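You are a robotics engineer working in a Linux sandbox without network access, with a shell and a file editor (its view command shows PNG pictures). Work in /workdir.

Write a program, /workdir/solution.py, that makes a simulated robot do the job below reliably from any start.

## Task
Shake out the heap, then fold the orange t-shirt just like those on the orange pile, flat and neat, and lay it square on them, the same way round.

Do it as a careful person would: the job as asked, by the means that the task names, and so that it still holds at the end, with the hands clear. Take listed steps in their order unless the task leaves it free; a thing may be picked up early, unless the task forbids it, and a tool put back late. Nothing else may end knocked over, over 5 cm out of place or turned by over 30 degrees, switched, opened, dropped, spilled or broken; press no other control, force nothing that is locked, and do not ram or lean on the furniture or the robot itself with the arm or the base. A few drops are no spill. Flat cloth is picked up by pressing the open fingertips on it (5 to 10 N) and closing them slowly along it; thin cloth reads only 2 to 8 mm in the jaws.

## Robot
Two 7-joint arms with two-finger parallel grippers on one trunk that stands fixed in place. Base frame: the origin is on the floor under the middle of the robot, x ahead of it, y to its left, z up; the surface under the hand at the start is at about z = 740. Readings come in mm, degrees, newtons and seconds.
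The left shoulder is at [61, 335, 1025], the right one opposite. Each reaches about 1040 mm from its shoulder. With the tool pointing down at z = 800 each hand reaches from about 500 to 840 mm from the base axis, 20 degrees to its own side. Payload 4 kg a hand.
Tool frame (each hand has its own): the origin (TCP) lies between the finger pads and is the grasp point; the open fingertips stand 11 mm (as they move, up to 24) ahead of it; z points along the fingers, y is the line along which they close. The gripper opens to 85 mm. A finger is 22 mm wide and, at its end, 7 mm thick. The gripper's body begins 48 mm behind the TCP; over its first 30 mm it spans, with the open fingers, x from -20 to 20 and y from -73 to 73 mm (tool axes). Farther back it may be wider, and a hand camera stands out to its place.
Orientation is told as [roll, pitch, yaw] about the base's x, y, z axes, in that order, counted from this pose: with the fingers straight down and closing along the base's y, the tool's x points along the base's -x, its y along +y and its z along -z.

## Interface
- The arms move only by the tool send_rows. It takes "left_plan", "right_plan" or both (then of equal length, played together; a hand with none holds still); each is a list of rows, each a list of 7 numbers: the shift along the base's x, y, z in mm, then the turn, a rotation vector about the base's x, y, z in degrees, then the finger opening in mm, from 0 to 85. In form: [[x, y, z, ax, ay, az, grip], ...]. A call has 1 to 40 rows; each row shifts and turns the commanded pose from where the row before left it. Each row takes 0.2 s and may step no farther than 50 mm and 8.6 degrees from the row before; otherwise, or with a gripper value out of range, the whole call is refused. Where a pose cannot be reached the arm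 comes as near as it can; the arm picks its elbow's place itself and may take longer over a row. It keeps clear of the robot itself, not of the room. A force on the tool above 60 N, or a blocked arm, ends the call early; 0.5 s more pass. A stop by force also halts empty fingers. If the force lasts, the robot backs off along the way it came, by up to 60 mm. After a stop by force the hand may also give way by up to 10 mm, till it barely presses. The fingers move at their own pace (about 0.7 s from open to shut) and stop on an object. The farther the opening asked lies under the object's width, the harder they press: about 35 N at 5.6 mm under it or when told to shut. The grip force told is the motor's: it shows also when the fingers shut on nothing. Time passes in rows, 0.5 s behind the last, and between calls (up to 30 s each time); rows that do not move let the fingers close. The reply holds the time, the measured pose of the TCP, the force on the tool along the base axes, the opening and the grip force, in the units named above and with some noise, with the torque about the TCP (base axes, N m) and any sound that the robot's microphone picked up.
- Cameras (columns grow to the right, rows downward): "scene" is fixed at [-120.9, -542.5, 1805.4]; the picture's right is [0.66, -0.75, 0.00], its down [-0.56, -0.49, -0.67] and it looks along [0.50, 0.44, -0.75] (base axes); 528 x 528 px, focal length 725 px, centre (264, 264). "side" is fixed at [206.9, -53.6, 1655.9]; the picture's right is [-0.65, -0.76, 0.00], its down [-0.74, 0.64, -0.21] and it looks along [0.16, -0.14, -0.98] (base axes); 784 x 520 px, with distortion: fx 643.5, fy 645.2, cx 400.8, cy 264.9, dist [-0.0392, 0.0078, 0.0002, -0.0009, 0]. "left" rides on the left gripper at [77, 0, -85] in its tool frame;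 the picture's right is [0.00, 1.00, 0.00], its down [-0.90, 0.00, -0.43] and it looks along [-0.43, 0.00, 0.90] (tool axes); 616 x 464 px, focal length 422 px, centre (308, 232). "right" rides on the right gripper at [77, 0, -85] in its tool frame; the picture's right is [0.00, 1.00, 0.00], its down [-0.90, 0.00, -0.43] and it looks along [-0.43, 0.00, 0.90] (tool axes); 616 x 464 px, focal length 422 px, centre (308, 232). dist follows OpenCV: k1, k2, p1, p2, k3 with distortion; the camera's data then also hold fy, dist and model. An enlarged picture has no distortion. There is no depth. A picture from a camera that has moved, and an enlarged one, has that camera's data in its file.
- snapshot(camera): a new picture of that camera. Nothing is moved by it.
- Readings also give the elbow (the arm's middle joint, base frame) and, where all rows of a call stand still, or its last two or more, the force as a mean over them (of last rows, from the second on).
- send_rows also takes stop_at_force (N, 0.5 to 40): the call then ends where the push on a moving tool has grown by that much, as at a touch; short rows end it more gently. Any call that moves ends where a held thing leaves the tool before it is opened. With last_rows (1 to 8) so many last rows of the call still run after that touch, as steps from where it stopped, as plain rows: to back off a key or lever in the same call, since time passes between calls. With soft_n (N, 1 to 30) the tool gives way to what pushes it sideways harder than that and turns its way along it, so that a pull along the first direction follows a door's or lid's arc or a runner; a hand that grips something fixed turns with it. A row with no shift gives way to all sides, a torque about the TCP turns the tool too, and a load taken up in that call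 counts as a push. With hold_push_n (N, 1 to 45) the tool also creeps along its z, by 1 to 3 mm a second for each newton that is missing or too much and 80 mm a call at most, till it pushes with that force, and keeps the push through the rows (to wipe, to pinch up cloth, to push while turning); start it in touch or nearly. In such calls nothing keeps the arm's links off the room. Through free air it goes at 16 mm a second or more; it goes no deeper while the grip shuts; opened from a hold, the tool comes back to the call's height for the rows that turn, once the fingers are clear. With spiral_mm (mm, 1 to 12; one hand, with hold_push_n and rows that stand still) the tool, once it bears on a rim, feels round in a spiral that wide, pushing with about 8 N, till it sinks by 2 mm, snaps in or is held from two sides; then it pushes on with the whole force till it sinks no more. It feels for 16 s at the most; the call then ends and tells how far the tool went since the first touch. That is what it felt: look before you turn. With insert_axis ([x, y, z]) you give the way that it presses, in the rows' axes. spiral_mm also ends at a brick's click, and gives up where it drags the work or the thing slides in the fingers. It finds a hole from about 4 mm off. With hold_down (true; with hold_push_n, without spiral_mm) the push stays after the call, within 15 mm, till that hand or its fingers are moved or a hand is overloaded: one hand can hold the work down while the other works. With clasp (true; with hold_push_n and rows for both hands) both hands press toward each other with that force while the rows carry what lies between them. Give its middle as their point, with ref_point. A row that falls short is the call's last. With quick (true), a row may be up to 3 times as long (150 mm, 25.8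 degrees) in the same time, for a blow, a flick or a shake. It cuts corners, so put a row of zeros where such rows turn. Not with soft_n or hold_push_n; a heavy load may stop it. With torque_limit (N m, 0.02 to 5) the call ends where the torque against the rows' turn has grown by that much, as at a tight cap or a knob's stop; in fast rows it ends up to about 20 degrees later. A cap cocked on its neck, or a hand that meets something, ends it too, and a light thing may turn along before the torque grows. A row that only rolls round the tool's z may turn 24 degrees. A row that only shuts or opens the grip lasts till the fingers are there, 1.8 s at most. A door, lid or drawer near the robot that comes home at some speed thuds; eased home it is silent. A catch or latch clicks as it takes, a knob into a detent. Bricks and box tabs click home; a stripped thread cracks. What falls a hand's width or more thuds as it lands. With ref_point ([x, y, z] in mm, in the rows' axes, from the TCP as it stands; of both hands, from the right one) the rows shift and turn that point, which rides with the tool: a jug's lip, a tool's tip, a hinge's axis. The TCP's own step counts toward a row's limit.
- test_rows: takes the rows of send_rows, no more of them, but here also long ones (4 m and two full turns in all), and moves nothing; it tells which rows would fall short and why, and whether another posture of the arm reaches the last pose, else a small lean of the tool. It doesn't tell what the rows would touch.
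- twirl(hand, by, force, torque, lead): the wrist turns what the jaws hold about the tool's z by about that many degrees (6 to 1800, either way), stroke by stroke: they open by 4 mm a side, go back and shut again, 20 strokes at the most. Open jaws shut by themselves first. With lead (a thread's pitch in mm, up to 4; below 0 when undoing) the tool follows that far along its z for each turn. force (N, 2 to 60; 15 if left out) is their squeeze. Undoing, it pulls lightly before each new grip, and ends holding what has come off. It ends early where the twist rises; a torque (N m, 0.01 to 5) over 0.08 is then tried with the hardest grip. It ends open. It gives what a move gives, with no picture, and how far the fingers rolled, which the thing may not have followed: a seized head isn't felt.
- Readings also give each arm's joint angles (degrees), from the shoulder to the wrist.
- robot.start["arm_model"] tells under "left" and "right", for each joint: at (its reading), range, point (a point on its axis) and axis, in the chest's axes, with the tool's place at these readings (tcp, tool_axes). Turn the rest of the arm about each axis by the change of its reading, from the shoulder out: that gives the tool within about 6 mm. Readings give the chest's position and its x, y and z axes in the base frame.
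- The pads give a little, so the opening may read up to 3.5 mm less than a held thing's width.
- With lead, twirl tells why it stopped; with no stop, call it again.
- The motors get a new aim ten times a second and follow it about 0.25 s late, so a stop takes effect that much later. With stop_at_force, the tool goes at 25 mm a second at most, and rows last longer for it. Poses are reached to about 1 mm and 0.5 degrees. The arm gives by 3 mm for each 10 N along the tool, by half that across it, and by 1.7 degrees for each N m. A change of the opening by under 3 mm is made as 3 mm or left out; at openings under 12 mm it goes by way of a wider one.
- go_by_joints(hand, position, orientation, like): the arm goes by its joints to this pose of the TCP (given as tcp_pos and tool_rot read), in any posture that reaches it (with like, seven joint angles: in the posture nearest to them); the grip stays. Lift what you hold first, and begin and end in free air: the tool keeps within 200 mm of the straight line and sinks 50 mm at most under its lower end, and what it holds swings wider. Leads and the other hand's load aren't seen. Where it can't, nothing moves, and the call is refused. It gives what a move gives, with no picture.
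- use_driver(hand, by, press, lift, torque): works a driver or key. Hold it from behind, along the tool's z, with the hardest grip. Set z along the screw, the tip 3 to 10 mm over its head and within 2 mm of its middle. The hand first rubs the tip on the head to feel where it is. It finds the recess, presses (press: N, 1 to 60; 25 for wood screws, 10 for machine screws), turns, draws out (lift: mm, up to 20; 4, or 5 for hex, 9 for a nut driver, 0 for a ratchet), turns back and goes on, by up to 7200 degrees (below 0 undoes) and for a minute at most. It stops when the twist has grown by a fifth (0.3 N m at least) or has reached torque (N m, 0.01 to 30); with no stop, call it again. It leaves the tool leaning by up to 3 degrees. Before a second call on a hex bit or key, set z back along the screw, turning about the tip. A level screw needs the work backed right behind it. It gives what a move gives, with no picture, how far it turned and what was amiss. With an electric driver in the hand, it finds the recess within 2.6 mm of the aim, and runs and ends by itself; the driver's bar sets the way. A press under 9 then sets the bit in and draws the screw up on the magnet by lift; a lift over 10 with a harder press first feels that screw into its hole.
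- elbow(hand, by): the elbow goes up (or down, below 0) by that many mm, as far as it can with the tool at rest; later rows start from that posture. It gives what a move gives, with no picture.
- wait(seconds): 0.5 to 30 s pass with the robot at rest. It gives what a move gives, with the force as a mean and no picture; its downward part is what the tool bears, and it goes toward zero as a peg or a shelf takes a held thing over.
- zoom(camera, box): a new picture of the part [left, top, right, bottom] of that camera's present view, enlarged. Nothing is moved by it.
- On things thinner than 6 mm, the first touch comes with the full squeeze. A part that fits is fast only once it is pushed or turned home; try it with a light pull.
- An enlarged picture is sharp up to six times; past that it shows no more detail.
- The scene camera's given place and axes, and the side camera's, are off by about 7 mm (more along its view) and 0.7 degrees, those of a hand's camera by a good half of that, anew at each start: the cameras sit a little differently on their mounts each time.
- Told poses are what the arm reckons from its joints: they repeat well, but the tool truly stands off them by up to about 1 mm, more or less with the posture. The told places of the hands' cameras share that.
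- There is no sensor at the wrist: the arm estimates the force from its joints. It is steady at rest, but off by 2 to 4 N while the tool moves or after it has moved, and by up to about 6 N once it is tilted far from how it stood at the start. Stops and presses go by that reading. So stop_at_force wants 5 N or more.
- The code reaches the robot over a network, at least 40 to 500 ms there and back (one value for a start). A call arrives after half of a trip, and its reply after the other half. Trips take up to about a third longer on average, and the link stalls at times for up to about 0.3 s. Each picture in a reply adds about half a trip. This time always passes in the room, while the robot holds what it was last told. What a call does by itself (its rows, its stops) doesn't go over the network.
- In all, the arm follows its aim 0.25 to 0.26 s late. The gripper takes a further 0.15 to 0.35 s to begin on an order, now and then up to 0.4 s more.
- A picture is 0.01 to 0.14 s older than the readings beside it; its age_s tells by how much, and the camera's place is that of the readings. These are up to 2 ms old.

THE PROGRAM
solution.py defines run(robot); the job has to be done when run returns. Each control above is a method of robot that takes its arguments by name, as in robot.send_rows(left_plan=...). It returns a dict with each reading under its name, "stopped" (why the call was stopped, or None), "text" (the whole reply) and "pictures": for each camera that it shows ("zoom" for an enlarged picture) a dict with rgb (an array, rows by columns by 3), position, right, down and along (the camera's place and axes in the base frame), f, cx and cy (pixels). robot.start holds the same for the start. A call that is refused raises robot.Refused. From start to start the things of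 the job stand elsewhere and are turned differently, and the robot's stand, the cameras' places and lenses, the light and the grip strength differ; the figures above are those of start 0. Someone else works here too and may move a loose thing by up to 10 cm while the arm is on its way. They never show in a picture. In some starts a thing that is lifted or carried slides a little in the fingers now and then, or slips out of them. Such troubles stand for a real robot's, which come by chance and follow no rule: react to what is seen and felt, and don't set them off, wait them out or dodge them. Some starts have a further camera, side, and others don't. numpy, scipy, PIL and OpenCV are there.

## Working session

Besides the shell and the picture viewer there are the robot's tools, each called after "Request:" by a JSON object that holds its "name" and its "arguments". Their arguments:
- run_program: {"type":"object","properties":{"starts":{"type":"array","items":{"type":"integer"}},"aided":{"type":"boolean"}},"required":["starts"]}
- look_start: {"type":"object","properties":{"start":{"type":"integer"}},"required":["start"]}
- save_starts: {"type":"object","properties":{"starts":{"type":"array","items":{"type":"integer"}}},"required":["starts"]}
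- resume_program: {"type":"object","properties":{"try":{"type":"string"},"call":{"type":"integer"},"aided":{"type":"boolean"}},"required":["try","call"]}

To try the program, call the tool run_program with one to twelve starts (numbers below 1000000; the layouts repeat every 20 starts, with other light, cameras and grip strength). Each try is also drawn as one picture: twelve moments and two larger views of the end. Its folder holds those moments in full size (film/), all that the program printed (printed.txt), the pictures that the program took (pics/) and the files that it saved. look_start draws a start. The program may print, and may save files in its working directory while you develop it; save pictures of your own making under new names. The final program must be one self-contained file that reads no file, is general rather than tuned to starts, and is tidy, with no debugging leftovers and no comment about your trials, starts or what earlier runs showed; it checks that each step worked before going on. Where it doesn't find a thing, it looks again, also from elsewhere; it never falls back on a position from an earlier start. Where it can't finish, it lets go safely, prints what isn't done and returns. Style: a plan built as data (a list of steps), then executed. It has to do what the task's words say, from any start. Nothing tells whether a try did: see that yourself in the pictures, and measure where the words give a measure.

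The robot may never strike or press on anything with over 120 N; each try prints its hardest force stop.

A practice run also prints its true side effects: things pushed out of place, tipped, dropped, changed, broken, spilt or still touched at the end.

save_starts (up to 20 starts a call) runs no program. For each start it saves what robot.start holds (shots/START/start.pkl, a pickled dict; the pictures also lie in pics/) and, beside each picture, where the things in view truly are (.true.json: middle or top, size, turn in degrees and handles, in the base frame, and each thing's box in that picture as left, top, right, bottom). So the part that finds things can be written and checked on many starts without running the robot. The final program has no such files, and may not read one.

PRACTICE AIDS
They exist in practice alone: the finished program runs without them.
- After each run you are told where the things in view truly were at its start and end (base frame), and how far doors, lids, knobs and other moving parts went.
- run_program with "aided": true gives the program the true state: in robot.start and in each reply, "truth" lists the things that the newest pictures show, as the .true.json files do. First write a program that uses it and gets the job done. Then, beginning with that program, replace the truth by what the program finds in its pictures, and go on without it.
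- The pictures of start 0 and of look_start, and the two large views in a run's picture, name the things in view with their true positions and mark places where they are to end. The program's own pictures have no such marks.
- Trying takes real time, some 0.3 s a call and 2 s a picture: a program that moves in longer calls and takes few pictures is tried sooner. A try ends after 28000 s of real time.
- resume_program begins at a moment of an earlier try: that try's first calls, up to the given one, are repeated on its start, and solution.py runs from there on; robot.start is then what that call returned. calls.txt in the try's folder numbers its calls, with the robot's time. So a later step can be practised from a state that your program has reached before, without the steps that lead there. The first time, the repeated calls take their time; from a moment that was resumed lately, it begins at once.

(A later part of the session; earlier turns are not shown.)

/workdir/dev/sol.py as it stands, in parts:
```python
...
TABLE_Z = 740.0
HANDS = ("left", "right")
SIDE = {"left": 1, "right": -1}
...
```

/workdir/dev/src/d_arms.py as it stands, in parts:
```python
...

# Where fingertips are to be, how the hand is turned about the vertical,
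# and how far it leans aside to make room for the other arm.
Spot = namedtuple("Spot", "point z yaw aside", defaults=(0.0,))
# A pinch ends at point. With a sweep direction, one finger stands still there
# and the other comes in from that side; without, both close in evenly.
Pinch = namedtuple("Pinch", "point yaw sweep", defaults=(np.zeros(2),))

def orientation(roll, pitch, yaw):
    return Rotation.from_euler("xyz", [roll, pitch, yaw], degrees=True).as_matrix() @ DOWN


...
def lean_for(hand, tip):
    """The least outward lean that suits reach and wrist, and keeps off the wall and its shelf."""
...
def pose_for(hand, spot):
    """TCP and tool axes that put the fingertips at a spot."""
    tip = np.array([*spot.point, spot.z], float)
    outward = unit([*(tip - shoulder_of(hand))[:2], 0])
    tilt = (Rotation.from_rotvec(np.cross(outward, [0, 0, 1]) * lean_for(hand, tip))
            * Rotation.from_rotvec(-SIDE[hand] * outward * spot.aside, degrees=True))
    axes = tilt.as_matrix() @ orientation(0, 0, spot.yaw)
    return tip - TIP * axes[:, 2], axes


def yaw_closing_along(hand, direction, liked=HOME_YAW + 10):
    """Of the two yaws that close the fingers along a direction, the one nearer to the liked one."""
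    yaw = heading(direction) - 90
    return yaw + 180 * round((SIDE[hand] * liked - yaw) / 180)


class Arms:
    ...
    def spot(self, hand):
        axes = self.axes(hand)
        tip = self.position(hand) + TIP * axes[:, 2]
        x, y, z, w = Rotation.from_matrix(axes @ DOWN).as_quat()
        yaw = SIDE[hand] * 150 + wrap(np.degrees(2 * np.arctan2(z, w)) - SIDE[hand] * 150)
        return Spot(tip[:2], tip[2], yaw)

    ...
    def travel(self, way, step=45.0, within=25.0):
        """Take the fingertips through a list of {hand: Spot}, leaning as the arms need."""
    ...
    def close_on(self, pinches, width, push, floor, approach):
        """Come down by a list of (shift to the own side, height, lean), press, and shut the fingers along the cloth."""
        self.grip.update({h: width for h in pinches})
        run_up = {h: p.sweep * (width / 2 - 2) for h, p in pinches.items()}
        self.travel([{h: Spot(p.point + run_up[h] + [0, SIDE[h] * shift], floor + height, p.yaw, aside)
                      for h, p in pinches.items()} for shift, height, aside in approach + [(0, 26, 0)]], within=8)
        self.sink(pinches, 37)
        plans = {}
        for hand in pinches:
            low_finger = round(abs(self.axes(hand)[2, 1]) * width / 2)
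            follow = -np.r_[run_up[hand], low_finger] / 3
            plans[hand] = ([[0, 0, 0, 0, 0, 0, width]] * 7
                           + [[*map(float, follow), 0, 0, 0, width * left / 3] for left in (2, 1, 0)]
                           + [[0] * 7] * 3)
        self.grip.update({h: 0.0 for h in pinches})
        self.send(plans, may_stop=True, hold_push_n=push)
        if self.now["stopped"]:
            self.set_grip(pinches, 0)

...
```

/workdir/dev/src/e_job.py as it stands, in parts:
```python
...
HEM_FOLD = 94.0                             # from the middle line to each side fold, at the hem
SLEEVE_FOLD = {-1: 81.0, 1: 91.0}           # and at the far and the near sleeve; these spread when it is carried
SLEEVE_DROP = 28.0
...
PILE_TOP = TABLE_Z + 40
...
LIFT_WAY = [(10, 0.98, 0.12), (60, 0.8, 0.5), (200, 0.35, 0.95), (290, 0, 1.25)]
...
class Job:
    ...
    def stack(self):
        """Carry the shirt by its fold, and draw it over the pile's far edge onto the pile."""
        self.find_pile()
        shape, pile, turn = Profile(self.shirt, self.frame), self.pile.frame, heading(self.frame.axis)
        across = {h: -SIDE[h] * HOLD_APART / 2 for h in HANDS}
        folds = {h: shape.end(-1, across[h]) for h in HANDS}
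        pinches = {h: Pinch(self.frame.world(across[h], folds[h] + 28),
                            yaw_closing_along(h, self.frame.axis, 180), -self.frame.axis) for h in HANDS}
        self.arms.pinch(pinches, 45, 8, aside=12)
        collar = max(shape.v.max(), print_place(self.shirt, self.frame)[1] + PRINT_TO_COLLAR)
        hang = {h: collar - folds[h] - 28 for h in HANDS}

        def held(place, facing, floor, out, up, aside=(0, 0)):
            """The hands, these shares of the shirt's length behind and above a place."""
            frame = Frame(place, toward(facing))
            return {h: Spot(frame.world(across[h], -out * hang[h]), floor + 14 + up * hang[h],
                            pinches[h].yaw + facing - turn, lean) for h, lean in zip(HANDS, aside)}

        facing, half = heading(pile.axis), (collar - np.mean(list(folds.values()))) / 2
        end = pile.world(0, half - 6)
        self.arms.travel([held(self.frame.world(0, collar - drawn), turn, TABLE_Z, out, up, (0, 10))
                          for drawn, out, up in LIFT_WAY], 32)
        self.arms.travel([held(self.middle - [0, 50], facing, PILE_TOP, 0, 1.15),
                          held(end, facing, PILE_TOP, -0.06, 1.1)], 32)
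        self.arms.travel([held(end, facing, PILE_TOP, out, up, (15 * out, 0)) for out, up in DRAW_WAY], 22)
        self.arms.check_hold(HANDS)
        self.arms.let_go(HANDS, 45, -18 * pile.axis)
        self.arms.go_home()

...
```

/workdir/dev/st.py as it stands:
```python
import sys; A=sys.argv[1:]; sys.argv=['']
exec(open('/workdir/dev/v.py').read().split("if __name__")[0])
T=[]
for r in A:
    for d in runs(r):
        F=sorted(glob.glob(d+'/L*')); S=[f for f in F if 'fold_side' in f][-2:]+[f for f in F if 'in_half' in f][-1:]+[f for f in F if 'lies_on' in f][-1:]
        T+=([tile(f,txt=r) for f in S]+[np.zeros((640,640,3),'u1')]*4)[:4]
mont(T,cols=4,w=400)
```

```bash
cd /workdir && cat dev/src/b_vision.py dev/src/c_pattern.py
```

```text
# ---------------------------------------------------------------- pictures

MAT_COLOUR = np.array([104, 130, 117], np.float32)
MAP_CORNER = np.array([150.0, -900.0])      # top views have one cell per mm
MAP_X, MAP_Y = np.meshgrid(MAP_CORNER[0] + np.arange(730.0),
                           MAP_CORNER[1] + np.arange(1350.0), indexing="ij")


def balanced(rgb):
    """The picture without grain and colour cast; the table's mat is the greenest thing in it."""
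    smooth = cv2.GaussianBlur(rgb.astype(np.float32), (0, 0), 0.7)
    pixels = cv2.blur(smooth, (5, 5))[::4, ::4].reshape(-1, 3) + 1
    pixels = pixels[pixels[:, 1] >= np.percentile(pixels[:, 1], 30)]
    redness = pixels[:, 0] / pixels[:, 1]
    return smooth * MAT_COLOUR / np.median(pixels[redness <= np.percentile(redness, 40)], axis=0)


def top_view(picture, z):
    """The picture as a map of the level plane at height z; black where unseen."""
    offset = np.dstack([MAP_X, MAP_Y, np.full(MAP_X.shape, z)]) - picture["position"]
    depth = np.maximum(offset @ picture["along"], 1.0)
    col = offset @ picture["right"] / depth * picture["f"] + picture["cx"] - 0.5
    row = offset @ picture["down"] / depth * picture["f"] + picture["cy"] - 0.5
    return cv2.remap(balanced(picture["rgb"]), col.astype(np.float32), row.astype(np.float32), cv2.INTER_LINEAR)


def disc(size):
    return cv2.getStructuringElement(cv2.MORPH_ELLIPSE, (size, size))


def morph(mask, operation, size):
    return cv2.morphologyEx(mask.astype(np.uint8), operation, disc(size)) > 0


def contours_of(mask):
    return cv2.findContours(mask.astype(np.uint8), cv2.RETR_EXTERNAL, cv2.CHAIN_APPROX_NONE)[0]


def cloth_in(view):
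    """Masks of the orange cloth with its print, and of the print alone."""
    red, green, blue = np.moveaxis(view + 3, 2, 0)
    orange = morph((red > 1.45 * green) & (red > 2.0 * blue), cv2.MORPH_OPEN, 3)
    if not orange.any():
        return orange, orange
    closed, spanned = morph(orange, cv2.MORPH_CLOSE, 31), np.zeros(orange.shape, np.uint8)
    for contour in contours_of(closed):
        cv2.fillConvexPoly(spanned, cv2.convexHull(contour), 1)
    cloth_red, cloth_blue = np.median(red[orange]), np.median(blue[orange])
    pale = (spanned > 0) & (red > 0.9 * green) & (red > 0.7 * cloth_red) & (blue > 2.2 * cloth_blue)
    white = morph(pale & (blue > 0.85 * cloth_red) & (red > 0.97 * green), cv2.MORPH_OPEN, 3)
    pale &= closed | morph(white, cv2.MORPH_DILATE, 13)
    return morph(orange | pale, cv2.MORPH_CLOSE, 7), morph(pale, cv2.MORPH_OPEN, 3)


def signed_distance(mask):
    inside = mask.astype(np.uint8)
    return (cv2.distanceTransform(1 - inside, cv2.DIST_L2, 5)
            - cv2.distanceTransform(inside, cv2.DIST_L2, 5))


def look_up(field, corner, a, b):
    rows = np.clip(np.rint(a - corner[0]), 0, field.shape[0] - 1).astype(int)
    cols = np.clip(np.rint(b - corner[1]), 0, field.shape[1] - 1).astype(int)
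    return field[rows, cols]


class Patch:
    """One connected piece of cloth in a top view."""

    def __init__(self, contour, printed):
        self.mask = cv2.fillPoly(np.zeros(printed.shape, np.uint8), [contour], 1) > 0
        self.outline = contour[:, 0, ::-1] + MAP_CORNER
        self.points = np.argwhere(self.mask) + MAP_CORNER
        self.printed = np.argwhere(self.mask & printed) + MAP_CORNER
        self.area = len(self.points)
        self.centre = self.points.mean(axis=0)
        self.distance = signed_distance(self.mask)
        self.hull = cv2.convexHull(self.outline.astype(np.float32))[:, 0].astype(float)

    def outside(self, x, y):
        """How far points lie outside the patch; below zero inside."""
        return look_up(self.distance, MAP_CORNER, x, y)

    def nearest_edge(self, point):
        return self.outline[np.argmin(np.linalg.norm(self.outline - point, axis=1))]

    def inward(self, point, radius=35):
        """The direction that leads from a point of the outline into the cloth."""
        near = self.points[np.linalg.norm(self.points - point, axis=1) < radius]
        return unit(near.mean(axis=0) - point)

    def corners(self, tolerance):
        return cv2.approxPolyDP(self.hull.astype(np.float32), tolerance, True)[:, 0].astype(float)

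    def bluntness(self, point, radius=70):
        """The share of a disc round a point that the cloth covers: a quarter at a square corner."""
        return (np.linalg.norm(self.points - point, axis=1) < radius).sum() / (np.pi * radius ** 2)


def patches(cloth, printed, least=2500):
    """The pieces of cloth in a mask, largest first."""
    large = [c for c in contours_of(cloth) if cv2.contourArea(c) >= least]
    return [Patch(c, printed) for c in sorted(large, key=cv2.contourArea, reverse=True)]


# ---------------------------------------------------------------- the shirt's pattern

# Half of a flat t-shirt: u from the middle line, v from the hem.
HEM_CORNER = (175, 0)
ARMPIT = (175, 292)
CUFF_LOW = (207, 280)
CUFF_TOP = (275, 362)
SHOULDER = (149, 435)
COLLAR_TIP = (52, 474)
NAPE = (25, 455)
CHEST = (0, 328)


def pattern_fields():
    half = np.array([HEM_CORNER, ARMPIT, CUFF_LOW, CUFF_TOP, SHOULDER, COLLAR_TIP, NAPE], float)
    ring = np.vstack([half, half[::-1] * [-1, 1], half[:1]])
    along = np.r_[0, np.cumsum(np.linalg.norm(np.diff(ring, axis=0), axis=1))]
    steps = np.linspace(0, along[-1], 90, endpoint=False)
    edge = np.column_stack([np.interp(steps, along, ring[:, k]) for k in (0, 1)])
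    corner = np.array([-400.0, -120.0])
    mask = cv2.fillPoly(np.zeros((800, 720), np.uint8), [(ring - corner)[:, ::-1].astype(np.int32)], 1)
    return edge, corner, signed_distance(mask)


PATTERN_EDGE, PATTERN_CORNER, PATTERN_DISTANCE = pattern_fields()
PATTERN_MIDDLE = 260.0


class Drapes:
    """Guesses of how the shirt lies: flat but for one straight fold.

    A row holds the place of the pattern's middle, the heading of its collar,
    the fold line (the heading of its normal and its offset from that place),
    and the per cent by which the cloth is drawn out along it and gathered across it.
    """

    def __init__(self, rows):
        self.x, self.y, turn, normal, self.offset, drawn, gathered = np.atleast_2d(rows).T[:, :, None]
        self.ax, self.ay = np.cos(np.radians(turn)), np.sin(np.radians(turn))
        self.nx, self.ny = np.cos(np.radians(normal)), np.sin(np.radians(normal))
        self.long, self.short = 1 + drawn / 100, 1 - gathered / 100

    def beyond(self, x, y):
        return (x - self.x) * self.nx + (y - self.y) * self.ny - self.offset

    def scaled(self, x, y, along, across):
        slide = ((y - self.y) * self.nx - (x - self.x) * self.ny) * (along - 1)
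        rise = self.beyond(x, y) * (across - 1)
        return x - slide * self.ny + rise * self.nx, y + slide * self.nx + rise * self.ny

    def spread(self, u, v):
        v = v - PATTERN_MIDDLE
        return self.scaled(self.x + u * self.ay + v * self.ax, self.y - u * self.ax + v * self.ay,
                           self.long, self.short)

    def folded(self, u, v):
        x, y = self.spread(u, v)
        over = 2 * np.maximum(self.beyond(x, y), 0)
        return x - over * self.nx, y - over * self.ny

    def off_pattern(self, x, y, mirror=1):
        x, y = self.scaled(x, y, 1 / self.long, mirror / self.short)
        dx, dy = x - self.x, y - self.y
        return look_up(PATTERN_DISTANCE, PATTERN_CORNER, dx * self.ay - dy * self.ax,
                       dx * self.ax + dy * self.ay + PATTERN_MIDDLE)

    def misfit(self, patch, cap):
        """Mean distance between the guessed outline and the one that is seen."""
        x, y = patch.outline[::max(len(patch.outline) // 130, 1)].T
        miss = np.maximum(self.beyond(x, y), np.minimum(self.off_pattern(x, y), self.off_pattern(x, y, -1)))
        spill = np.maximum(patch.outside(*self.folded(*PATTERN_EDGE.T)), 0)
        return np.minimum(np.abs(miss), cap).mean(axis=1) + np.minimum(spill, cap).mean(axis=1)


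def refine(rows, cost_of, scale, rounds=30, brood=30):
    """Improve each guess by a random search with shrinking steps."""
    random = np.random.default_rng(0)
    for size in np.geomspace(1, 0.06, rounds):
        steps = random.normal(size=(len(rows), brood, 7)) * scale * size
        steps[:, 0] = 0
        tried = rows[:, None] + steps
        tried[..., 5:] = np.clip(tried[..., 5:], [-6, 0], [2, 14])
        cost = cost_of(Drapes(tried.reshape(-1, 7))).reshape(len(rows), brood)
        rows = tried[np.arange(len(rows)), cost.argmin(axis=1)]
    return rows, cost.min(axis=1)


def first_guesses(patch):
    """Each long side of the hull as the fold, with the pattern at every turn."""
    corners = patch.corners(8)
    rows = [[*patch.centre, 0, 0, 0, 0, 0]]
    for a, b in zip(corners, np.roll(corners, -1, axis=0)):
        if gap(a, b) < 120:
            continue
        along = unit(b - a)
        normal = left_of(along) * np.sign((a - patch.centre) @ left_of(along))
        seen_along, seen_across = patch.hull @ along, patch.hull @ normal
        for turn in range(0, 360, 5):
            edge = np.vstack(Drapes([0, 0, turn, 0, 0, 0, 0]).spread(*PATTERN_EDGE.T)).T
            slide = (seen_along.min() + seen_along.max() - (edge @ along).min() - (edge @ along).max()) / 2
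            rise = seen_across.min() - (edge @ normal).min()
            rows.append([*(along * slide + normal * rise), turn, heading(normal), seen_across.max() - rise, 0, 0])
    return np.array(rows)


class Lie:
    """The best guess of how a patch of cloth lies, and its mean error."""

    def __init__(self, patch):
        self.patch = patch
        rows = first_guesses(patch)
        rows = rows[np.argsort(Drapes(rows).misfit(patch, 40))[:40]]
        rows, cost = refine(rows, lambda drapes: drapes.misfit(patch, 25), [12, 12, 4, 3, 12, 2, 3], 36, 36)
        self.drape, self.error = Drapes(rows[cost.argmin()]), float(cost.min())

    def place(self, u, v):
        return np.ravel(self.drape.folded(u, v))

    def is_bare(self, u, v):
        """Whether a point of the pattern shows at the outline with no other layer there."""
        clearance = self.drape.off_pattern(*self.drape.spread(u, v), -1)[0, 0]
        return clearance > 12 and abs(self.patch.outside(*self.place(u, v))) < 35

    def shoulders_free(self):
        return self.error < 10.5 and all(self.is_bare(side * 135, 432) for side in (1, -1))


def flat_frame(patch):
    """The frame of an unfolded shirt, from the middle of its hem, and the mean error; sleeves may droop."""
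    def frame_of(row):
        return Frame(row[:2] - toward(row[2]) * PATTERN_MIDDLE, toward(row[2]))

    rows = np.array([[*patch.centre, turn, 0, 5000, 0, 0] for turn in range(0, 360, 10)], float)
    rows = rows[np.argsort(Drapes(rows).misfit(patch, 40))[:6]]
    rows, cost = refine(rows, lambda drapes: drapes.misfit(patch, 40), [12, 12, 4, 0, 0, 0, 0], 15)
    rough = rows[cost.argmin()]
    u, v = frame_of(rough).local(patch.outline)
    body = patch.outline[(np.abs(u) < 130) | (v < 250)][::5]
    rows, cost = refine(np.tile(rough, (6, 1)),
                        lambda drapes: np.minimum(np.abs(drapes.off_pattern(*body.T)), 15).mean(axis=1),
                        [10, 10, 3, 0, 0, 0, 0])
    shape = Profile(patch, frame_of(rows[cost.argmin()]))
    hem = np.nanmedian([shape.end(-1, u) for u in range(-110, 111, 22)])
    middle = np.median([shape.side(1, v) - shape.side(-1, v) for v in range(30, 200, 10)]) / 2
    origin = shape.frame.world(middle, hem)
    return Frame(origin, unit(shape.frame.world(shape.collar(24), NAPE[1]) - origin)), float(cost.min())


class Profile:
    """A patch measured in a frame."""

    def __init__(self, patch, frame):
        self.patch, self.frame = patch, frame
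        self.u, self.v = frame.local(patch.outline)

    def side(self, side, v, band=6):
        """How far the cloth reaches from the axis to one side, at v."""
        near = np.abs(self.v - v) <= band
        return float((side * self.u[near]).max()) if near.any() else 0.0

    def end(self, end, u, band=6):
        """The v of the far (1) or near (-1) end of the cloth, at u."""
        near = np.abs(self.u - u) <= band
        return end * float((end * self.v[near]).max()) if near.any() else np.nan

    def collar(self, leeway=40):
        """The u midway between the two tips of the collar, where they show at the far end."""
        def peak(u):
            return self.end(1, u, 3) - (self.end(1, u - 20, 3) + self.end(1, u + 20, 3)) / 2

        places = np.arange(-leeway, leeway + 1, 2)
        fit = [peak(u - COLLAR_TIP[0]) + peak(u + COLLAR_TIP[0]) - abs(u) / 20 for u in places]
        return float(places[np.argmax(np.nan_to_num(fit, nan=-99))])

    def along_outline(self, start, length, side):
        """Walk a length along the outline from a point, away from the axis; the point reached and its inward normal."""
        ring = self.patch.outline[::4]
        first = int(np.argmin(np.linalg.norm(ring - start, axis=1)))
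        ring = np.roll(ring, -first, axis=0)
        if side * self.frame.local(ring[8])[0] < side * self.frame.local(ring[-8])[0]:
            ring = np.roll(ring[::-1], 1, axis=0)
        walked = np.cumsum(np.linalg.norm(np.diff(ring, axis=0), axis=1))
        point = ring[np.searchsorted(walked, length) + 1]
        return point, self.patch.inward(point, 25)
```

```bash
cd /workdir && cat dev/wrap.py dev/var.sh dev/mk.sh dev/rep.sh dev/xs.py | head -220; diff dev/e_job_turnlift.py dev/src/e_job.py
```

```text
# ======== practice wrapper
import time as _time, pickle as _pickle, builtins as _b, traceback as _tb
_L=open('log.txt','a'); _T0=_time.time(); _S=dict(calls=0,n=0,truth=None,pile=None,t=0,stage='')
def log(*a): _b.print(*a,file=_L,flush=True)
def print(*a):
    log('>>>',f"t={_S['t']:.0f} real={_time.time()-_T0:.0f} call={_S['calls']}",*a)
    if _time.time()-_T0>globals().get('REAL_LIMIT',1e9) and str(a[0]).startswith(('shake','find')): log('>>> t=0 real=0 call=0 Not done'); raise SystemExit
class _Robot:
    def __init__(s,r): s.r=r; s.start=r.start; s.Refused=r.Refused; s.keep(r.start); _S['t']=r.start['t']
    def keep(s,r):
        for t in r.get('truth') or []:
            if t['name']=='orange t-shirt': _S['truth']=t
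            if t['name']=='folded orange t-shirt' and t['centre'][2]>765: _S['pile']=t
    def __getattr__(s,n):
        def f(**k):
            import sys
            try: L=getattr(s.r,n)(**k)
            except s.Refused as e: log('REFUSED',n,e); raise
            _S['calls']+=1; s.keep(L); _S['t']=L.get('t',_S['t'])
            if n not in('snapshot','zoom'):
                who=[]; fr=sys._getframe(1)
                while fr and len(who)<5:
                    if fr.f_code.co_name not in('send','move','f','run','_run','w'): who.append(fr.f_code.co_name)
                    if fr.f_code.co_name=='run': break
                    fr=fr.f_back
                hs=[h for h in HANDS if h+'_plan' in k or k.get('hand')==h]
                log(f"#{_S['calls']} {n if n!='send_rows' else ''} {'<'.join(who)} t={L['t']} r={_time.time()-_T0:.0f} {'STOP '+L['stopped'][:90] if L['stopped'] and 'stop_at_force' not in k else ''}",*[f"| {h[0]} {np.round(L[h+'_tcp_pos']).astype(int)} {np.round(L[h+'_tool_rot']).astype(int)} F{L[h+'_force']} w{L[h+'_grip_width']} j{np.round(L[h+'_joint angles']).astype(int)}" for h in hs],[l[:200] for l in L['text'].split('\n') if 'reach' in l or 'sound' in l or 'heard' in l] or '')
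            return L
        return f
_ld=Arms.look_down
def look_down(s,hand,point,yaw=180):
    P=_ld(s,hand,point,yaw); _S['n']+=1
    import sys; fr=sys._getframe(1); who=[]
    while fr and len(who)<2: who.append(fr.f_code.co_name); fr=fr.f_back
    name=who[1] if who[0]=='look' else who[0]
    J=_S.get('job')
    enc=[{**{k:v for k,v in p.items() if k!='rgb'},'png':cv2.imencode('.png',p['rgb'])[1]} for p in P]
    _pickle.dump(dict(P=enc,truth=_S['truth'],pile=_S['pile'],hand=hand,name=name,yl=J.table_left,frame=J.frame and tuple(J.frame),est=J.pile and (tuple(J.pile.frame),J.pile.size),call=_S['calls'],t=_S['t'],err=s.sight_error),open(f"L{_S['n']:02d}_{name}.pkl",'wb'))
    t=_S['truth']
    if t: log('TRUTH',_S['n'],name,f"call={_S['calls']}",{k:t[k] for k in('centre','own_corners','neck','lies_open','top_z','corners')})
    return P
Arms.look_down=look_down
_ji=Job.__init__
def _init(s,r): _ji(s,r); _S['job']=s
Job.__init__=_init
_run=run
def run(robot):
    R=_Robot(robot)
    try:
        if 'prepare' in globals(): prepare(R)
        _run(R)
    except SystemExit: pass
    except Exception: log(_tb.format_exc()); _b.print(_tb.format_exc()[-120:])
    _b.print('t',_S['t'])
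# var.sh base-file 'overrides'
cd /workdir; cat dev/xstate.py dev/xbase.py dev/$1 > dev/x.py; echo "$2" >> dev/x.py; echo "log('VARIANT','''$2''')" >> dev/x.py; bash dev/mk.sh
cd /workdir; cat dev/src/*.py > dev/sol.py
if [ "$1" = final ]; then cp dev/sol.py solution.py; else cat dev/sol.py dev/wrap.py dev/x.py > solution.py; fi
python3 -c "import ast;ast.parse(open('solution.py').read())"
cd /workdir; for r in "$@"; do python3 dev/hs.py $r; grep -h 'PROBE\|Error\|>>>.*[a-z]$' runs/${r}_*/log.txt | grep -v None | sed 's,\[ *-*[0-9]* *-*[0-9]* *-*[0-9]*\] \[.*,,' | sed 's,w [0-9. ]*$,,'; python3 dev/ps.py $r; done
def probe(A,tag):
    A.robot.snapshot(camera='scene'); t=_S['truth']; l,r=A.spot('left'),A.spot('right')
    ax=left_of(unit(r.point-l.point)); F=Frame((l.point+r.point)/2,ax)
    P=np.array(t['own_corners']+[t['neck'],t['centre']]); u,v=F.local(P[:,:2]); z=P[:,2]-(l.z+r.z)/2
    L=np.hypot(v,z)
    log('PROBE',tag,f"hem u{np.round(u[:2])} L{np.round(L[:2])} cuff u{np.round(u[2:4])} L{np.round(L[2:4])} neck u{u[4]:.0f} L{L[4]:.0f} scissor {u[4]-u[:2].mean():.0f} w {A.opening('left')} {A.opening('right')}",*[np.round(A.now[h+k]).astype(int) for h in HANDS for k in('_tool_rot','_force')])
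_tr=Arms.travel
def _travel(s,way,*a,**k):
    import sys
    if sys._getframe(1).f_code.co_name!='stack': return _tr(s,way,*a,**k)
    if not _S.get('probed'): probe(s,'pinched'); _S['probed']=1
    _tr(s,way,*a,**k); probe(s,'after  ')
Arms.travel=_travel
def _run(R):
    J=restore(R,KEY); J.look(); print('flat',J.lies_flat())
    for side in(-1,1): J.fold_side(side); print('side',J.side_is_straight(side))
    S=Profile(J.shirt,J.frame); log('PROBE strip',[(v,round(S.side(1,v)),round(S.side(-1,v))) for v in (20,130,235,300,360,420)])
    J.fold_in_half(); print('neat',J.is_neat()); J.stack(); print('on pile',J.lies_on_pile())
8a9
> SLEEVE_DROP = 28.0
21a23
> LIFT_WAY = [(10, 0.98, 0.12), (60, 0.8, 0.5), (200, 0.35, 0.95), (290, 0, 1.25)]
396c398
<                  "right": Spot(frame.world(side * (2 * SLEEVE_FOLD[side] - sleeve_u - slack), sleeve_v),
---
>                  "right": Spot(frame.world(side * (2 * SLEEVE_FOLD[side] - sleeve_u - slack), sleeve_v - SLEEVE_DROP),
475,477d476
<         def lifting(share, out, up, aside):
<             return held(self.frame.origin + toward(turn * share) * collar, turn * share, TABLE_Z, out, up, (0, aside))
< 
480,481c479,482
<         self.arms.travel([lifting(1, 0.98, 0.12, 10), lifting(0.7, 0.94, 0.3, 15), lifting(0.3, 0.75, 0.65, 10),
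<                           lifting(0, 0.45, 1, 0), lifting(0, 0.3, 1.3, 0), held(end, facing, PILE_TOP, -0.06, 1.1)], 32)
---
>         self.arms.travel([held(self.frame.world(0, collar - drawn), turn, TABLE_Z, out, up, (0, 10))
>                           for drawn, out, up in LIFT_WAY], 32)
>         self.arms.travel([held(self.middle - [0, 50], facing, PILE_TOP, 0, 1.15),
>                           held(end, facing, PILE_TOP, -0.06, 1.1)], 32)
```

```bash
cd /workdir && python3 - <<'E'
p='dev/src/e_job.py'; s=open(p).read()
s=s.replace("LIFT_WAY = [(10, 0.98, 0.12), (60, 0.8, 0.5), (200, 0.35, 0.95), (290, 0, 1.25)]","LIFT_WAY = [(10, 0.98, 0.12), (50, 0.8, 0.5), (150, 0.35, 0.95), (220, 0, 1.25)]\nLIFT_ASIDE = (0, 18)")
s=s.replace("turn, TABLE_Z, out, up, (0, 10))","turn, TABLE_Z, out, up, LIFT_ASIDE)")
open(p,'w').write(s)
E
bash dev/var.sh xs.py 'KEY="s102"; SLEEVE_FOLD={-1:88.,1:97.}'; cat dev/ps.py dev/hs.py; bash dev/rep.sh 050 051 052
```

```text
# pile-side summary
import sys; A=sys.argv[1:]; sys.argv=['']
exec(open('/workdir/dev/v.py').read().split("if __name__")[0])
for r in A:
  for dd in runs(r):
    for f in sorted(glob.glob(dd+'/L*lies*')):
        d=load(f); t=d['truth']; T=pile_frame(d); J=job(d); P=patches(*J.cloth_seen(d['P'],796))[0]; S=Profile(P,T); m,top,turn=print_place(P,T)
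        hem=T.local(np.array(t['own_corners'])[:2,:2]); neck=T.local(t['neck'][:2]); u,v=T.local(np.array(t['corners'])[:,:2]); o=np.argsort(np.arctan2(v,u))
        print(f"{dd.split('/')[-1].replace('_start',':')}:{f.split('/L')[1][:2]} u[{S.u.min():.0f},{S.u.max():.0f}] v[{S.v.min():.0f},{S.v.max():.0f}] print {m:.0f} {top:.0f} {turn:.1f} neck {np.round(neck)} hem {np.round(hem[0])} {np.round(hem[1])} corners u{np.round(u[o])} v{np.round(v[o])} top {t['top_z']:.0f}")
import sys; A=sys.argv[1:]; sys.argv=['']
exec(open('/workdir/dev/v.py').read().split("if __name__")[0])
for r in A:
  for dd in runs(r):
    F_=sorted(glob.glob(dd+'/L*')); var=[l.strip()[8:] for l in open(dd+'/log.txt') if 'VARIANT' in l]
    for k,f in enumerate(F_):
        if 'in_half' not in f: continue
        d=load(f); J=shirt(d,755); B0=J.frame; t=d['truth']; t0=load(F_[k-1])['truth']
        slide=np.array(B0.local(np.array(t['own_corners'])[:2,:2])).mean(1)-np.array(B0.local(np.array(t0['own_corners'])[:2,:2])).mean(1)
        n0=B0.local(t0['neck'][:2])[0]
        J.frame=Frame(J.shirt.centre,-B0.axis); S=J.square_frame(-90,70); F=J.frame; m,top,turn=print_place(J.shirt,F)
        us=np.arange(-70,71,10); sk=np.degrees(np.polyfit(us,[S.end(-1,u) for u in us],1)[0])
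        hem=F.local(np.array(t['own_corners'])[:2,:2]); neck=F.local(t['neck'][:2])
        print(f"{dd.split('/')[-1].replace('_start',':')} rot {wrap(heading(F.axis)-heading(-B0.axis)):5.1f} slide {np.round(slide)} size {np.ptp(S.u):.0f}x{np.ptp(S.v):.0f} fill {J.shirt.area/np.ptp(S.u)/np.ptp(S.v):.2f} skew {sk:4.1f} print {m:3.0f} {turn:4.1f} fold-print {top-S.v.min():.0f} neck {-n0:.0f}->{np.round(neck)} hem {np.round(hem[0])} {np.round(hem[1])} top {t['top_z']:.0f}",*var)
PROBE strip [(20, 89, 95), (130, 95, 99), (235, 94, 95), (300, 89, 93), (360, 84, 89), (420, 80, 80)]
052:102 rot   1.6 slide [  3. -11.] size 198x239 fill 0.90 skew  1.3 print  17 -1.7 fold-print 126 neck -3->[ 17. 111.] hem [-25.   6.] [94. 84.] top 781 KEY="s102"; SLEEVE_DROP=0
PROBE strip [(20, 89, 91), (130, 90, 91), (235, 88, 89), (300, 86, 87), (360, 85, 88), (420, 87, 86)]
PROBE pinched hem u[-25.  10.] L[180. 168.] cuff u[-61.  58.] L[104.  67.] neck u16 L194 scissor 23 
```

Request:
{"name": "resume_program", "arguments": {"try": "037_start102", "call": 149, "aided": true}}

```text
start 102: the program ran to its end; ended at 508 s after 65 calls; force stops 0; side effects: none; picture: runs/053_start102/film.png
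truly, at the start (base frame, mm): orange t-shirt middle [436.0, -118.0, 775.0], its own corners (two of the hem, then the upper outer ends) [[355.0, -113.0, 742.0], [431.0, -95.0, 741.0], [453.0, -216.0, 741.0], [375.0, -45.0, 743.0]], the middle of its top edge [527.0, -171.0, 741.0], 17% lying open; folded orange t-shirt middle [376.0, -552.0, 771.0], turned -82.0 degrees; folded orange t-shirt middle [388.0, -542.0, 750.0], turned -85.0 degrees
truly, at the end (base frame, mm): orange t-shirt middle [368.0, -552.0, 795.0], its own corners (two of the hem, then the upper outer ends) [[479.0, -496.0, 797.0], [473.0, -577.0, 790.0], [428.0, -528.0, 791.0], [379.0, -558.0, 792.0]], the middle of its top edge [485.0, -517.0, 799.0], 28% lying open; folded orange t-shirt middle [376.0, -553.0, 771.0], turned -82.0 degrees; folded orange t-shirt middle [388.0, -542.0, 750.0], turned -85.0 degrees
t 507.9
```

```bash
cd /workdir && bash dev/rep.sh 053; python3 dev/st.py 053
```

```text
053:102 rot  -0.6 slide [ 1. -7.] size 210x242 fill 0.90 skew -0.9 print  17  0.1 fold-print 121 neck -4->[ 11. 106.] hem [-29.   3.] [94. 85.] top 794 KEY="s102"; SLEEVE_FOLD={-1:88.,1:97.}
PROBE strip [(20, 90, 94), (130, 94, 102), (235, 100, 102), (300, 97, 101), (360, 91, 97), (420, 87, 88)]
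PROBE pinched hem u[-32.   1.] L[179. 171.] cuff u[-49.  27.] L[83. 60.] neck u1 L193 scissor 16 
PROBE after   hem u[-36.  42.] L[220. 209.] cuff u[-27.  17.] L[144. 104.] neck u4 L216 scissor 1 
PROBE after   hem u[-34.  38.] L[219. 213.] cuff u[-18.   4.] L[156. 110.] neck u-19 L205 scissor -21 
PROBE after   hem u[-50.  30.] L[202. 187.] cuff u[-23.   2.] L[148.  97.] neck u-28 L205 scissor -19 
053:102:05 u[-116,113] v[-120,130] print 8 -8 2.1 neck [-20. 113.] hem [-42.  37.] [110.  93.] corners u[-100.   99.  111.  -94.] v[-105. -111.  102.  112.] top 826
```

View /workdir/dev/o.jpg

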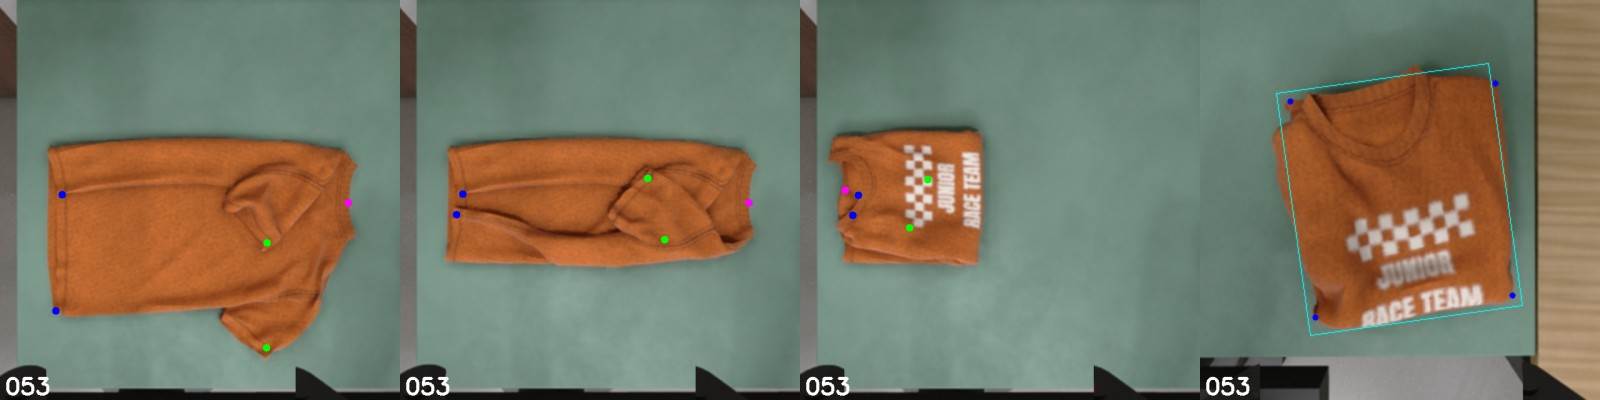

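View /workdir/runs/053_start102/film.png

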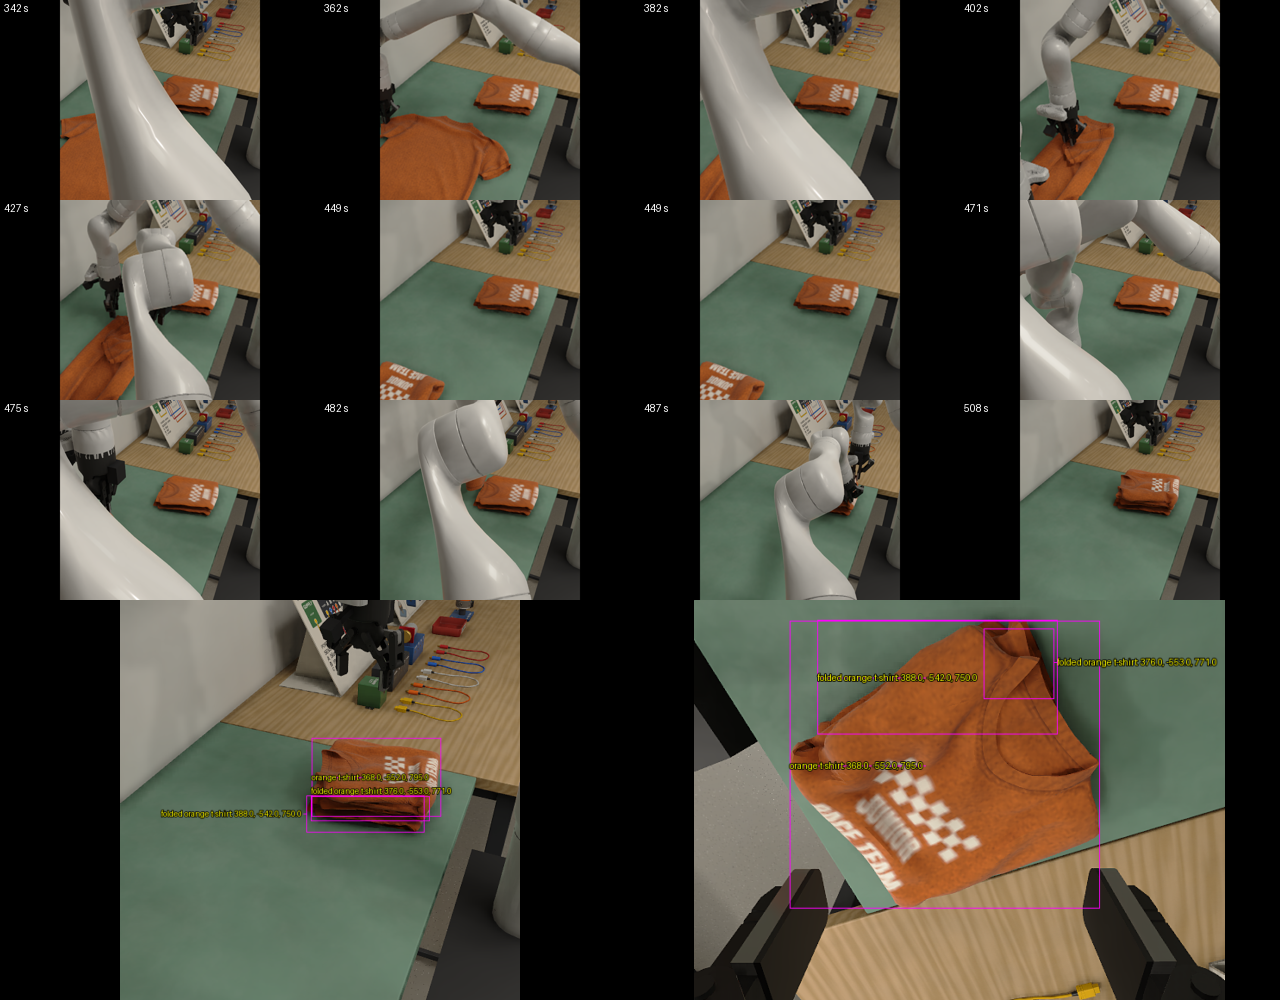

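```bash
cd /workdir && cp -r dev/src dev/src_before_pitch && python3 - <<'E'
p='dev/src/d_arms.py'; s=open(p).read()
s=s.replace('''# Where fingertips are to be, how the hand is turned about the vertical,
# and how far it leans aside to make room for the other arm.
Spot = namedtuple("Spot", "point z yaw aside", defaults=(0.0,))''','''# Where fingertips are to be, how the hand is turned about the vertical, how far it leans aside
# to make room for the other arm, and how it is pitched about the line along which it closes.
Spot = namedtuple("Spot", "point z yaw aside pitch", defaults=(0.0, 0.0))''')
s=s.replace('''Pinch = namedtuple("Pinch", "point yaw sweep", defaults=(np.zeros(2),))''','''Pinch = namedtuple("Pinch", "point yaw sweep pitch", defaults=(np.zeros(2), 0.0))''')
s=s.replace('''    tilt = (Rotation.from_rotvec(np.cross(outward, [0, 0, 1]) * lean_for(hand, tip))
            * Rotation.from_rotvec(-SIDE[hand] * outward * spot.aside, degrees=True))
    axes = tilt.as_matrix() @ orientation(0, 0, spot.yaw)
''','''    axes, lean = orientation(0, spot.pitch, spot.yaw), lean_for(hand, tip)
    lean -= min(np.arcsin(axes[:, 2] @ outward), max(lean, 0))
    tilt = (Rotation.from_rotvec(np.cross(outward, [0, 0, 1]) * lean)
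            * Rotation.from_rotvec(-SIDE[hand] * outward * spot.aside, degrees=True))
    axes = tilt.as_matrix() @ axes
''')
s=s.replace("floor + height, p.yaw, aside)\n                      for h, p","floor + height, p.yaw, aside, p.pitch)\n                      for h, p")
open(p,'w').write(s)
p='dev/src/e_job.py'; s=open(p).read()
s=s.replace("LIFT_ASIDE = (0, 18)","LIFT_ASIDE = (0, 8)\nCARRY_PITCH = {'left': 30.0, 'right': 0.0}\nDRAW_ASIDE=15")
s=s.replace("SLEEVE_FOLD = {-1: 81.0, 1: 91.0}","SLEEVE_FOLD = {-1: 88.0, 1: 97.0}")
s=s.replace("yaw_closing_along(h, self.frame.axis, 180), -self.frame.axis) for h in HANDS}","yaw_closing_along(h, self.frame.axis, 180), -self.frame.axis, CARRY_PITCH[h])\n                   for h in HANDS}")
s=s.replace("pinches[h].yaw + facing - turn, lean) for","pinches[h].yaw + facing - turn, lean, CARRY_PITCH[h]) for")
s=s.replace('''                          for drawn, out, up in LIFT_WAY], 32)
        self.arms.travel([held(self.middle - [0, 50], facing, PILE_TOP, 0, 1.15),
                          held(end, facing, PILE_TOP, -0.06, 1.1)], 32)''','''                          for drawn, out, up in LIFT_WAY]
                         + [held(self.middle - [0, 50], facing, PILE_TOP, 0, 1.15),
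                            held(end, facing, PILE_TOP, -0.06, 1.1)], 32)''')
s=s.replace("(15 * out, 0)","(DRAW_ASIDE * out, 0)")
open(p,'w').write(s)
E
cat dev/xq.py; grep -n "stack" runs/053_start102/log.txt | cut -c1-330; bash dev/var.sh xs.py 'KEY="s102"'
```

```text
def probe(A,tag):
    A.robot.snapshot(camera='scene'); t=_S['truth']; l,r=A.spot('left'),A.spot('right')
    ax=left_of(unit(r.point-l.point)); F=Frame((l.point+r.point)/2,ax)
    P=np.array(t['own_corners']+[t['neck'],t['centre']]); u,v=F.local(P[:,:2]); z=P[:,2]-(l.z+r.z)/2
    L=np.hypot(v,z)
    log('PROBE',tag,f"hem u{np.round(u[:2])} L{np.round(L[:2])} cuff u{np.round(u[2:4])} L{np.round(L[2:4])} neck u{u[4]:.0f} L{L[4]:.0f} scissor {u[4]-u[:2].mean():.0f} w {A.opening('left')} {A.opening('right')}",*[np.round(A.now[h+k]).astype(int) for h in HANDS for k in('_tool_rot','_force')])
_tr=Arms.travel
def _travel(s,way,*a,**k):
    import sys
    if sys._getframe(1).f_code.co_name!='stack': return _tr(s,way,*a,**k)
    if not _S.get('probed'): probe(s,'pinched'); _S['probed']=1
    _tr(s,way,*a,**k); probe(s,'after  ')
Arms.travel=_travel
def _run(R):
    J=restore(R,431.8); J.look(TABLE_Z+8); J.fold_in_half(); print('neat',J.is_neat()); J.stack(); print('on pile',J.lies_on_pile())
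49:#47  travel<_travel<close_on<pinch<stack t=465.4 r=183  | l [423 -58 788] [   0    0 -180] F[-0.6, 0.3, -1.3] w45.2 j[ 39  48 -14  87  14  48 -58] | r [583 -64 788] [   0    0 -180] F[2.3, 1.0, -1.0] w45.2 j[ 36  53  19  75 -19  56 -13] 
50:#48  sink<close_on<pinch<stack t=467.2 r=193  | l [424 -58 773] [   0    0 -180] F[0.9, 0.7, 3.2] w45.2 j[ 39  49 -13  87  14  46 -58] | r [583 -64 772] [   0    0 -180] F[2.2, -0.4, 1.8] w45.2 j[ 36  54  19  75 -19  54 -13] 
51:#49  close_on<pinch<stack t=471.1 r=219  | l [426 -38 774] [   0    0 -180] F[1.5, -0.6, 10.6] w8.0 j[ 37  48 -13  91  14  43 -57] | r [585 -43 772] [   0    0 -180] F[2.2, 1.4, 9.9] w8.4 j[ 38  55  19  72 -19  55 -15] 
53:#51  travel<_travel<stack t=474.5 r=240  | l [ 422  -48 1032] [  0   0 180] F[0.6, -0.6, -1.0] w7.2 j[ 38  32 -16  67   8  82 -52] | r [ 579  -59 1036] [ -24    8 -179] F[3.2, 1.8, -1.1] w8.0 j[ 21  28   7  77 -28  64  -2] 
55:#53  travel<_travel<stack t=481.8 r=286  | l [ 484 -440 1041] [-19  40  91] F[2.4, -1.6, 0.7] w6.4 j[ 54  59 -30  31  32  50  11] | r [ 512 -612 1053] [-4  3 98] F[0.5, 2.6, 0.1] w7.2 j[ -9  30  41  71 -21  81 -34] 
57:#55  travel<_travel<stack t=486.8 r=315  | l [ 278 -475  821] [11 27 98] F[2.0, 0.3, 2.0] w6.4 j[ 61  75 -37  29  20  56  13] | r [ 291 -644  824] [ 0  0 98] F[2.1, 0.6, 1.1] w7.6 j[-29  33  35 116 -29  40   0] 
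59:#57  set_grip<let_go<stack t=489.2 r=326  | l [ 277 -476  819] [11 27 98] F[0.8, 0.3, 1.1] w16.4 j[ 61  76 -37  28  20  56  13] | r [ 291 -644  824] [ 0  0 98] F[1.4, 0.0, 0.4] w16.4 j[-29  33  35 116 -29  40   0] 
60:#58  let_go<stack t=492.1 r=332  | l [ 265 -457  940] [11 27 98] F[0.1, -0.4, -0.1] w45.2 j[ 62  66 -37  29  18  65  10] | r [ 273 -647  949] [ 0  0 98] F[2.6, 1.3, -0.9] w45.6 j[-23  19  43 108 -15  59  -9] 
61:#59  travel<_travel<go_home<stack t=498.7 r=334  | l [ 401  499 1021] [  0   0 110] F[0.3, -1.1, -1.0] w85.2 j[-34  12  -9  98   2  71  94] | r [ 400 -501 1021] [   0    0 -110] F[1.7, 0.4, -0.9] w85.2 j[-19  11   9  99  -2  70  98] 
```

Request:
{"name": "resume_program", "arguments": {"try": "037_start102", "call": 149, "aided": true}}

```text
start 102: the program ran to its end; ended at 498 s after 63 calls; force stops 0; side effects: none; picture: runs/054_start102/film.png
truly, at the start (base frame, mm): orange t-shirt middle [436.0, -118.0, 775.0], its own corners (two of the hem, then the upper outer ends) [[355.0, -113.0, 742.0], [431.0, -95.0, 741.0], [453.0, -216.0, 741.0], [375.0, -45.0, 743.0]], the middle of its top edge [527.0, -171.0, 741.0], 17% lying open; folded orange t-shirt middle [376.0, -552.0, 771.0], turned -82.0 degrees; folded orange t-shirt middle [388.0, -542.0, 750.0], turned -85.0 degrees
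truly, at the end (base frame, mm): orange t-shirt middle [369.0, -555.0, 795.0], its own corners (two of the hem, then the upper outer ends) [[458.0, -507.0, 798.0], [469.0, -583.0, 790.0], [421.0, -530.0, 800.0], [384.0, -576.0, 790.0]], the middle of its top edge [491.0, -530.0, 791.0], 28% lying open; folded orange t-shirt middle [376.0, -553.0, 771.0], turned -82.0 degrees; folded orange t-shirt middle [388.0, -542.0, 750.0], turned -85.0 degrees
t 497.5
```

```bash
cd /workdir && bash dev/rep.sh 054; grep -n "stack" runs/054_start102/log.txt | cut -c1-330; python3 dev/st.py 054
```

```text
054:102 rot  -1.6 slide [-1. -8.] size 217x241 fill 0.87 skew -1.7 print  16 -3.0 fold-print 120 neck -7->[  7. 105.] hem [-24.  17.] [96. 90.] top 787 KEY="s102"
PROBE strip [(20, 89, 97), (130, 99, 104), (235, 100, 102), (300, 99, 101), (360, 92, 97), (420, 84, 89)]
PROBE pinched hem u[-31.  11.] L[177. 172.] cuff u[-49.  42.] L[83. 53.] neck u-0 L188 scissor 10 
PROBE after   hem u[-30.  39.] L[220. 208.] cuff u[-14.  27.] L[147. 105.] neck u-7 L212 scissor -11 
PROBE after   hem u[-38.  39.] L[178. 181.] cuff u[-19.  24.] L[139.  98.] neck u-11 L208 scissor -12 
054:102:05 u[-113,116] v[-119,130] print 9 -3 0.1 neck [ -7. 117.] hem [-34.  43.] [88. 88.] corners u[-104.  101.  115.  -96.] v[-109. -117.  105.  100.] top 821
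49:#47  travel<_travel<close_on<pinch<stack t=458.0 r=155  | l [408 -57 785] [  0  30 179] F[1.8, -1.1, 0.1] w45.2 j[  78   44   22  110   41   17 -102] | r [579 -63 787] [  0   0 179] F[1.8, 0.7, -1.3] w45.2 j[ 36  52  17  75 -16  55 -17] 
50:#48  sink<close_on<pinch<stack t=459.8 r=162  | l [409 -56 770] [  0  30 179] F[0.4, -0.4, 2.9] w45.6 j[  79   47   24  110   41   15 -103] | r [580 -63 771] [  0   0 179] F[0.8, 0.6, 2.7] w45.2 j[ 35  54  16  76 -17  53 -16] 
51:#49  close_on<pinch<stack t=463.6 r=178  | l [411 -38 771] [  0  30 179] F[2.0, -0.7, 11.4] w7.2 j[  80   46   26  114   42   12 -104] | r [581 -43 772] [  0   0 179] F[2.9, -1.7, 8.0] w8.4 j[ 37  55  16  73 -17  54 -18] 
53:#51  travel<_travel<stack t=472.2 r=218  | l [ 484 -438 1032] [-8 44 94] F[2.4, -0.3, 0.8] w5.6 j[ 50  59 -27  33  12  47  24] | r [ 508 -613 1043] [-3  3 98] F[1.1, 1.5, -0.4] w7.6 j[ -9  30  41  72 -21  80 -34] 
55:#53  travel<_travel<stack t=477.3 r=246  | l [ 279 -473  821] [ 17  31 107] F[3.3, 0.8, 2.0] w5.6 j[ 59  71 -28  41   6  43  12] | r [ 294 -644  825] [ 0  0 98] F[1.9, 1.1, 0.3] w7.6 j[-29  33  35 116 -29  40   0] 
57:#55  set_grip<let_go<stack t=478.8 r=254  | l [ 279 -473  820] [ 17  31 107] F[1.6, -0.3, 0.5] w15.6 j[ 59  71 -28  41   6  43  12] | r [ 293 -643  825] [ 0  0 98] F[2.3, 0.2, 0.1] w15.6 j[-29  33  35 116 -29  40   0] 
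58:#56  let_go<stack t=481.6 r=260  | l [ 267 -451  937] [ 17  31 107] F[0.8, -0.3, 0.9] w44.8 j[ 58  60 -30  44   7  50   8] | r [ 276 -646  950] [ 0  0 98] F[3.0, 0.8, -1.0] w44.8 j[-23  19  43 108 -15  59  -9] 
59:#57  travel<_travel<go_home<stack t=488.4 r=262  | l [ 401  499 1022] [  0   0 110] F[0.6, -0.3, 0.9] w84.8 j[-20  12   8  98  -2  70  99] | r [ 400 -500 1022] [   0    0 -110] F[0.8, -0.9, 0.3] w84.8 j[-19  11  10  98  -2  70  99] 
```

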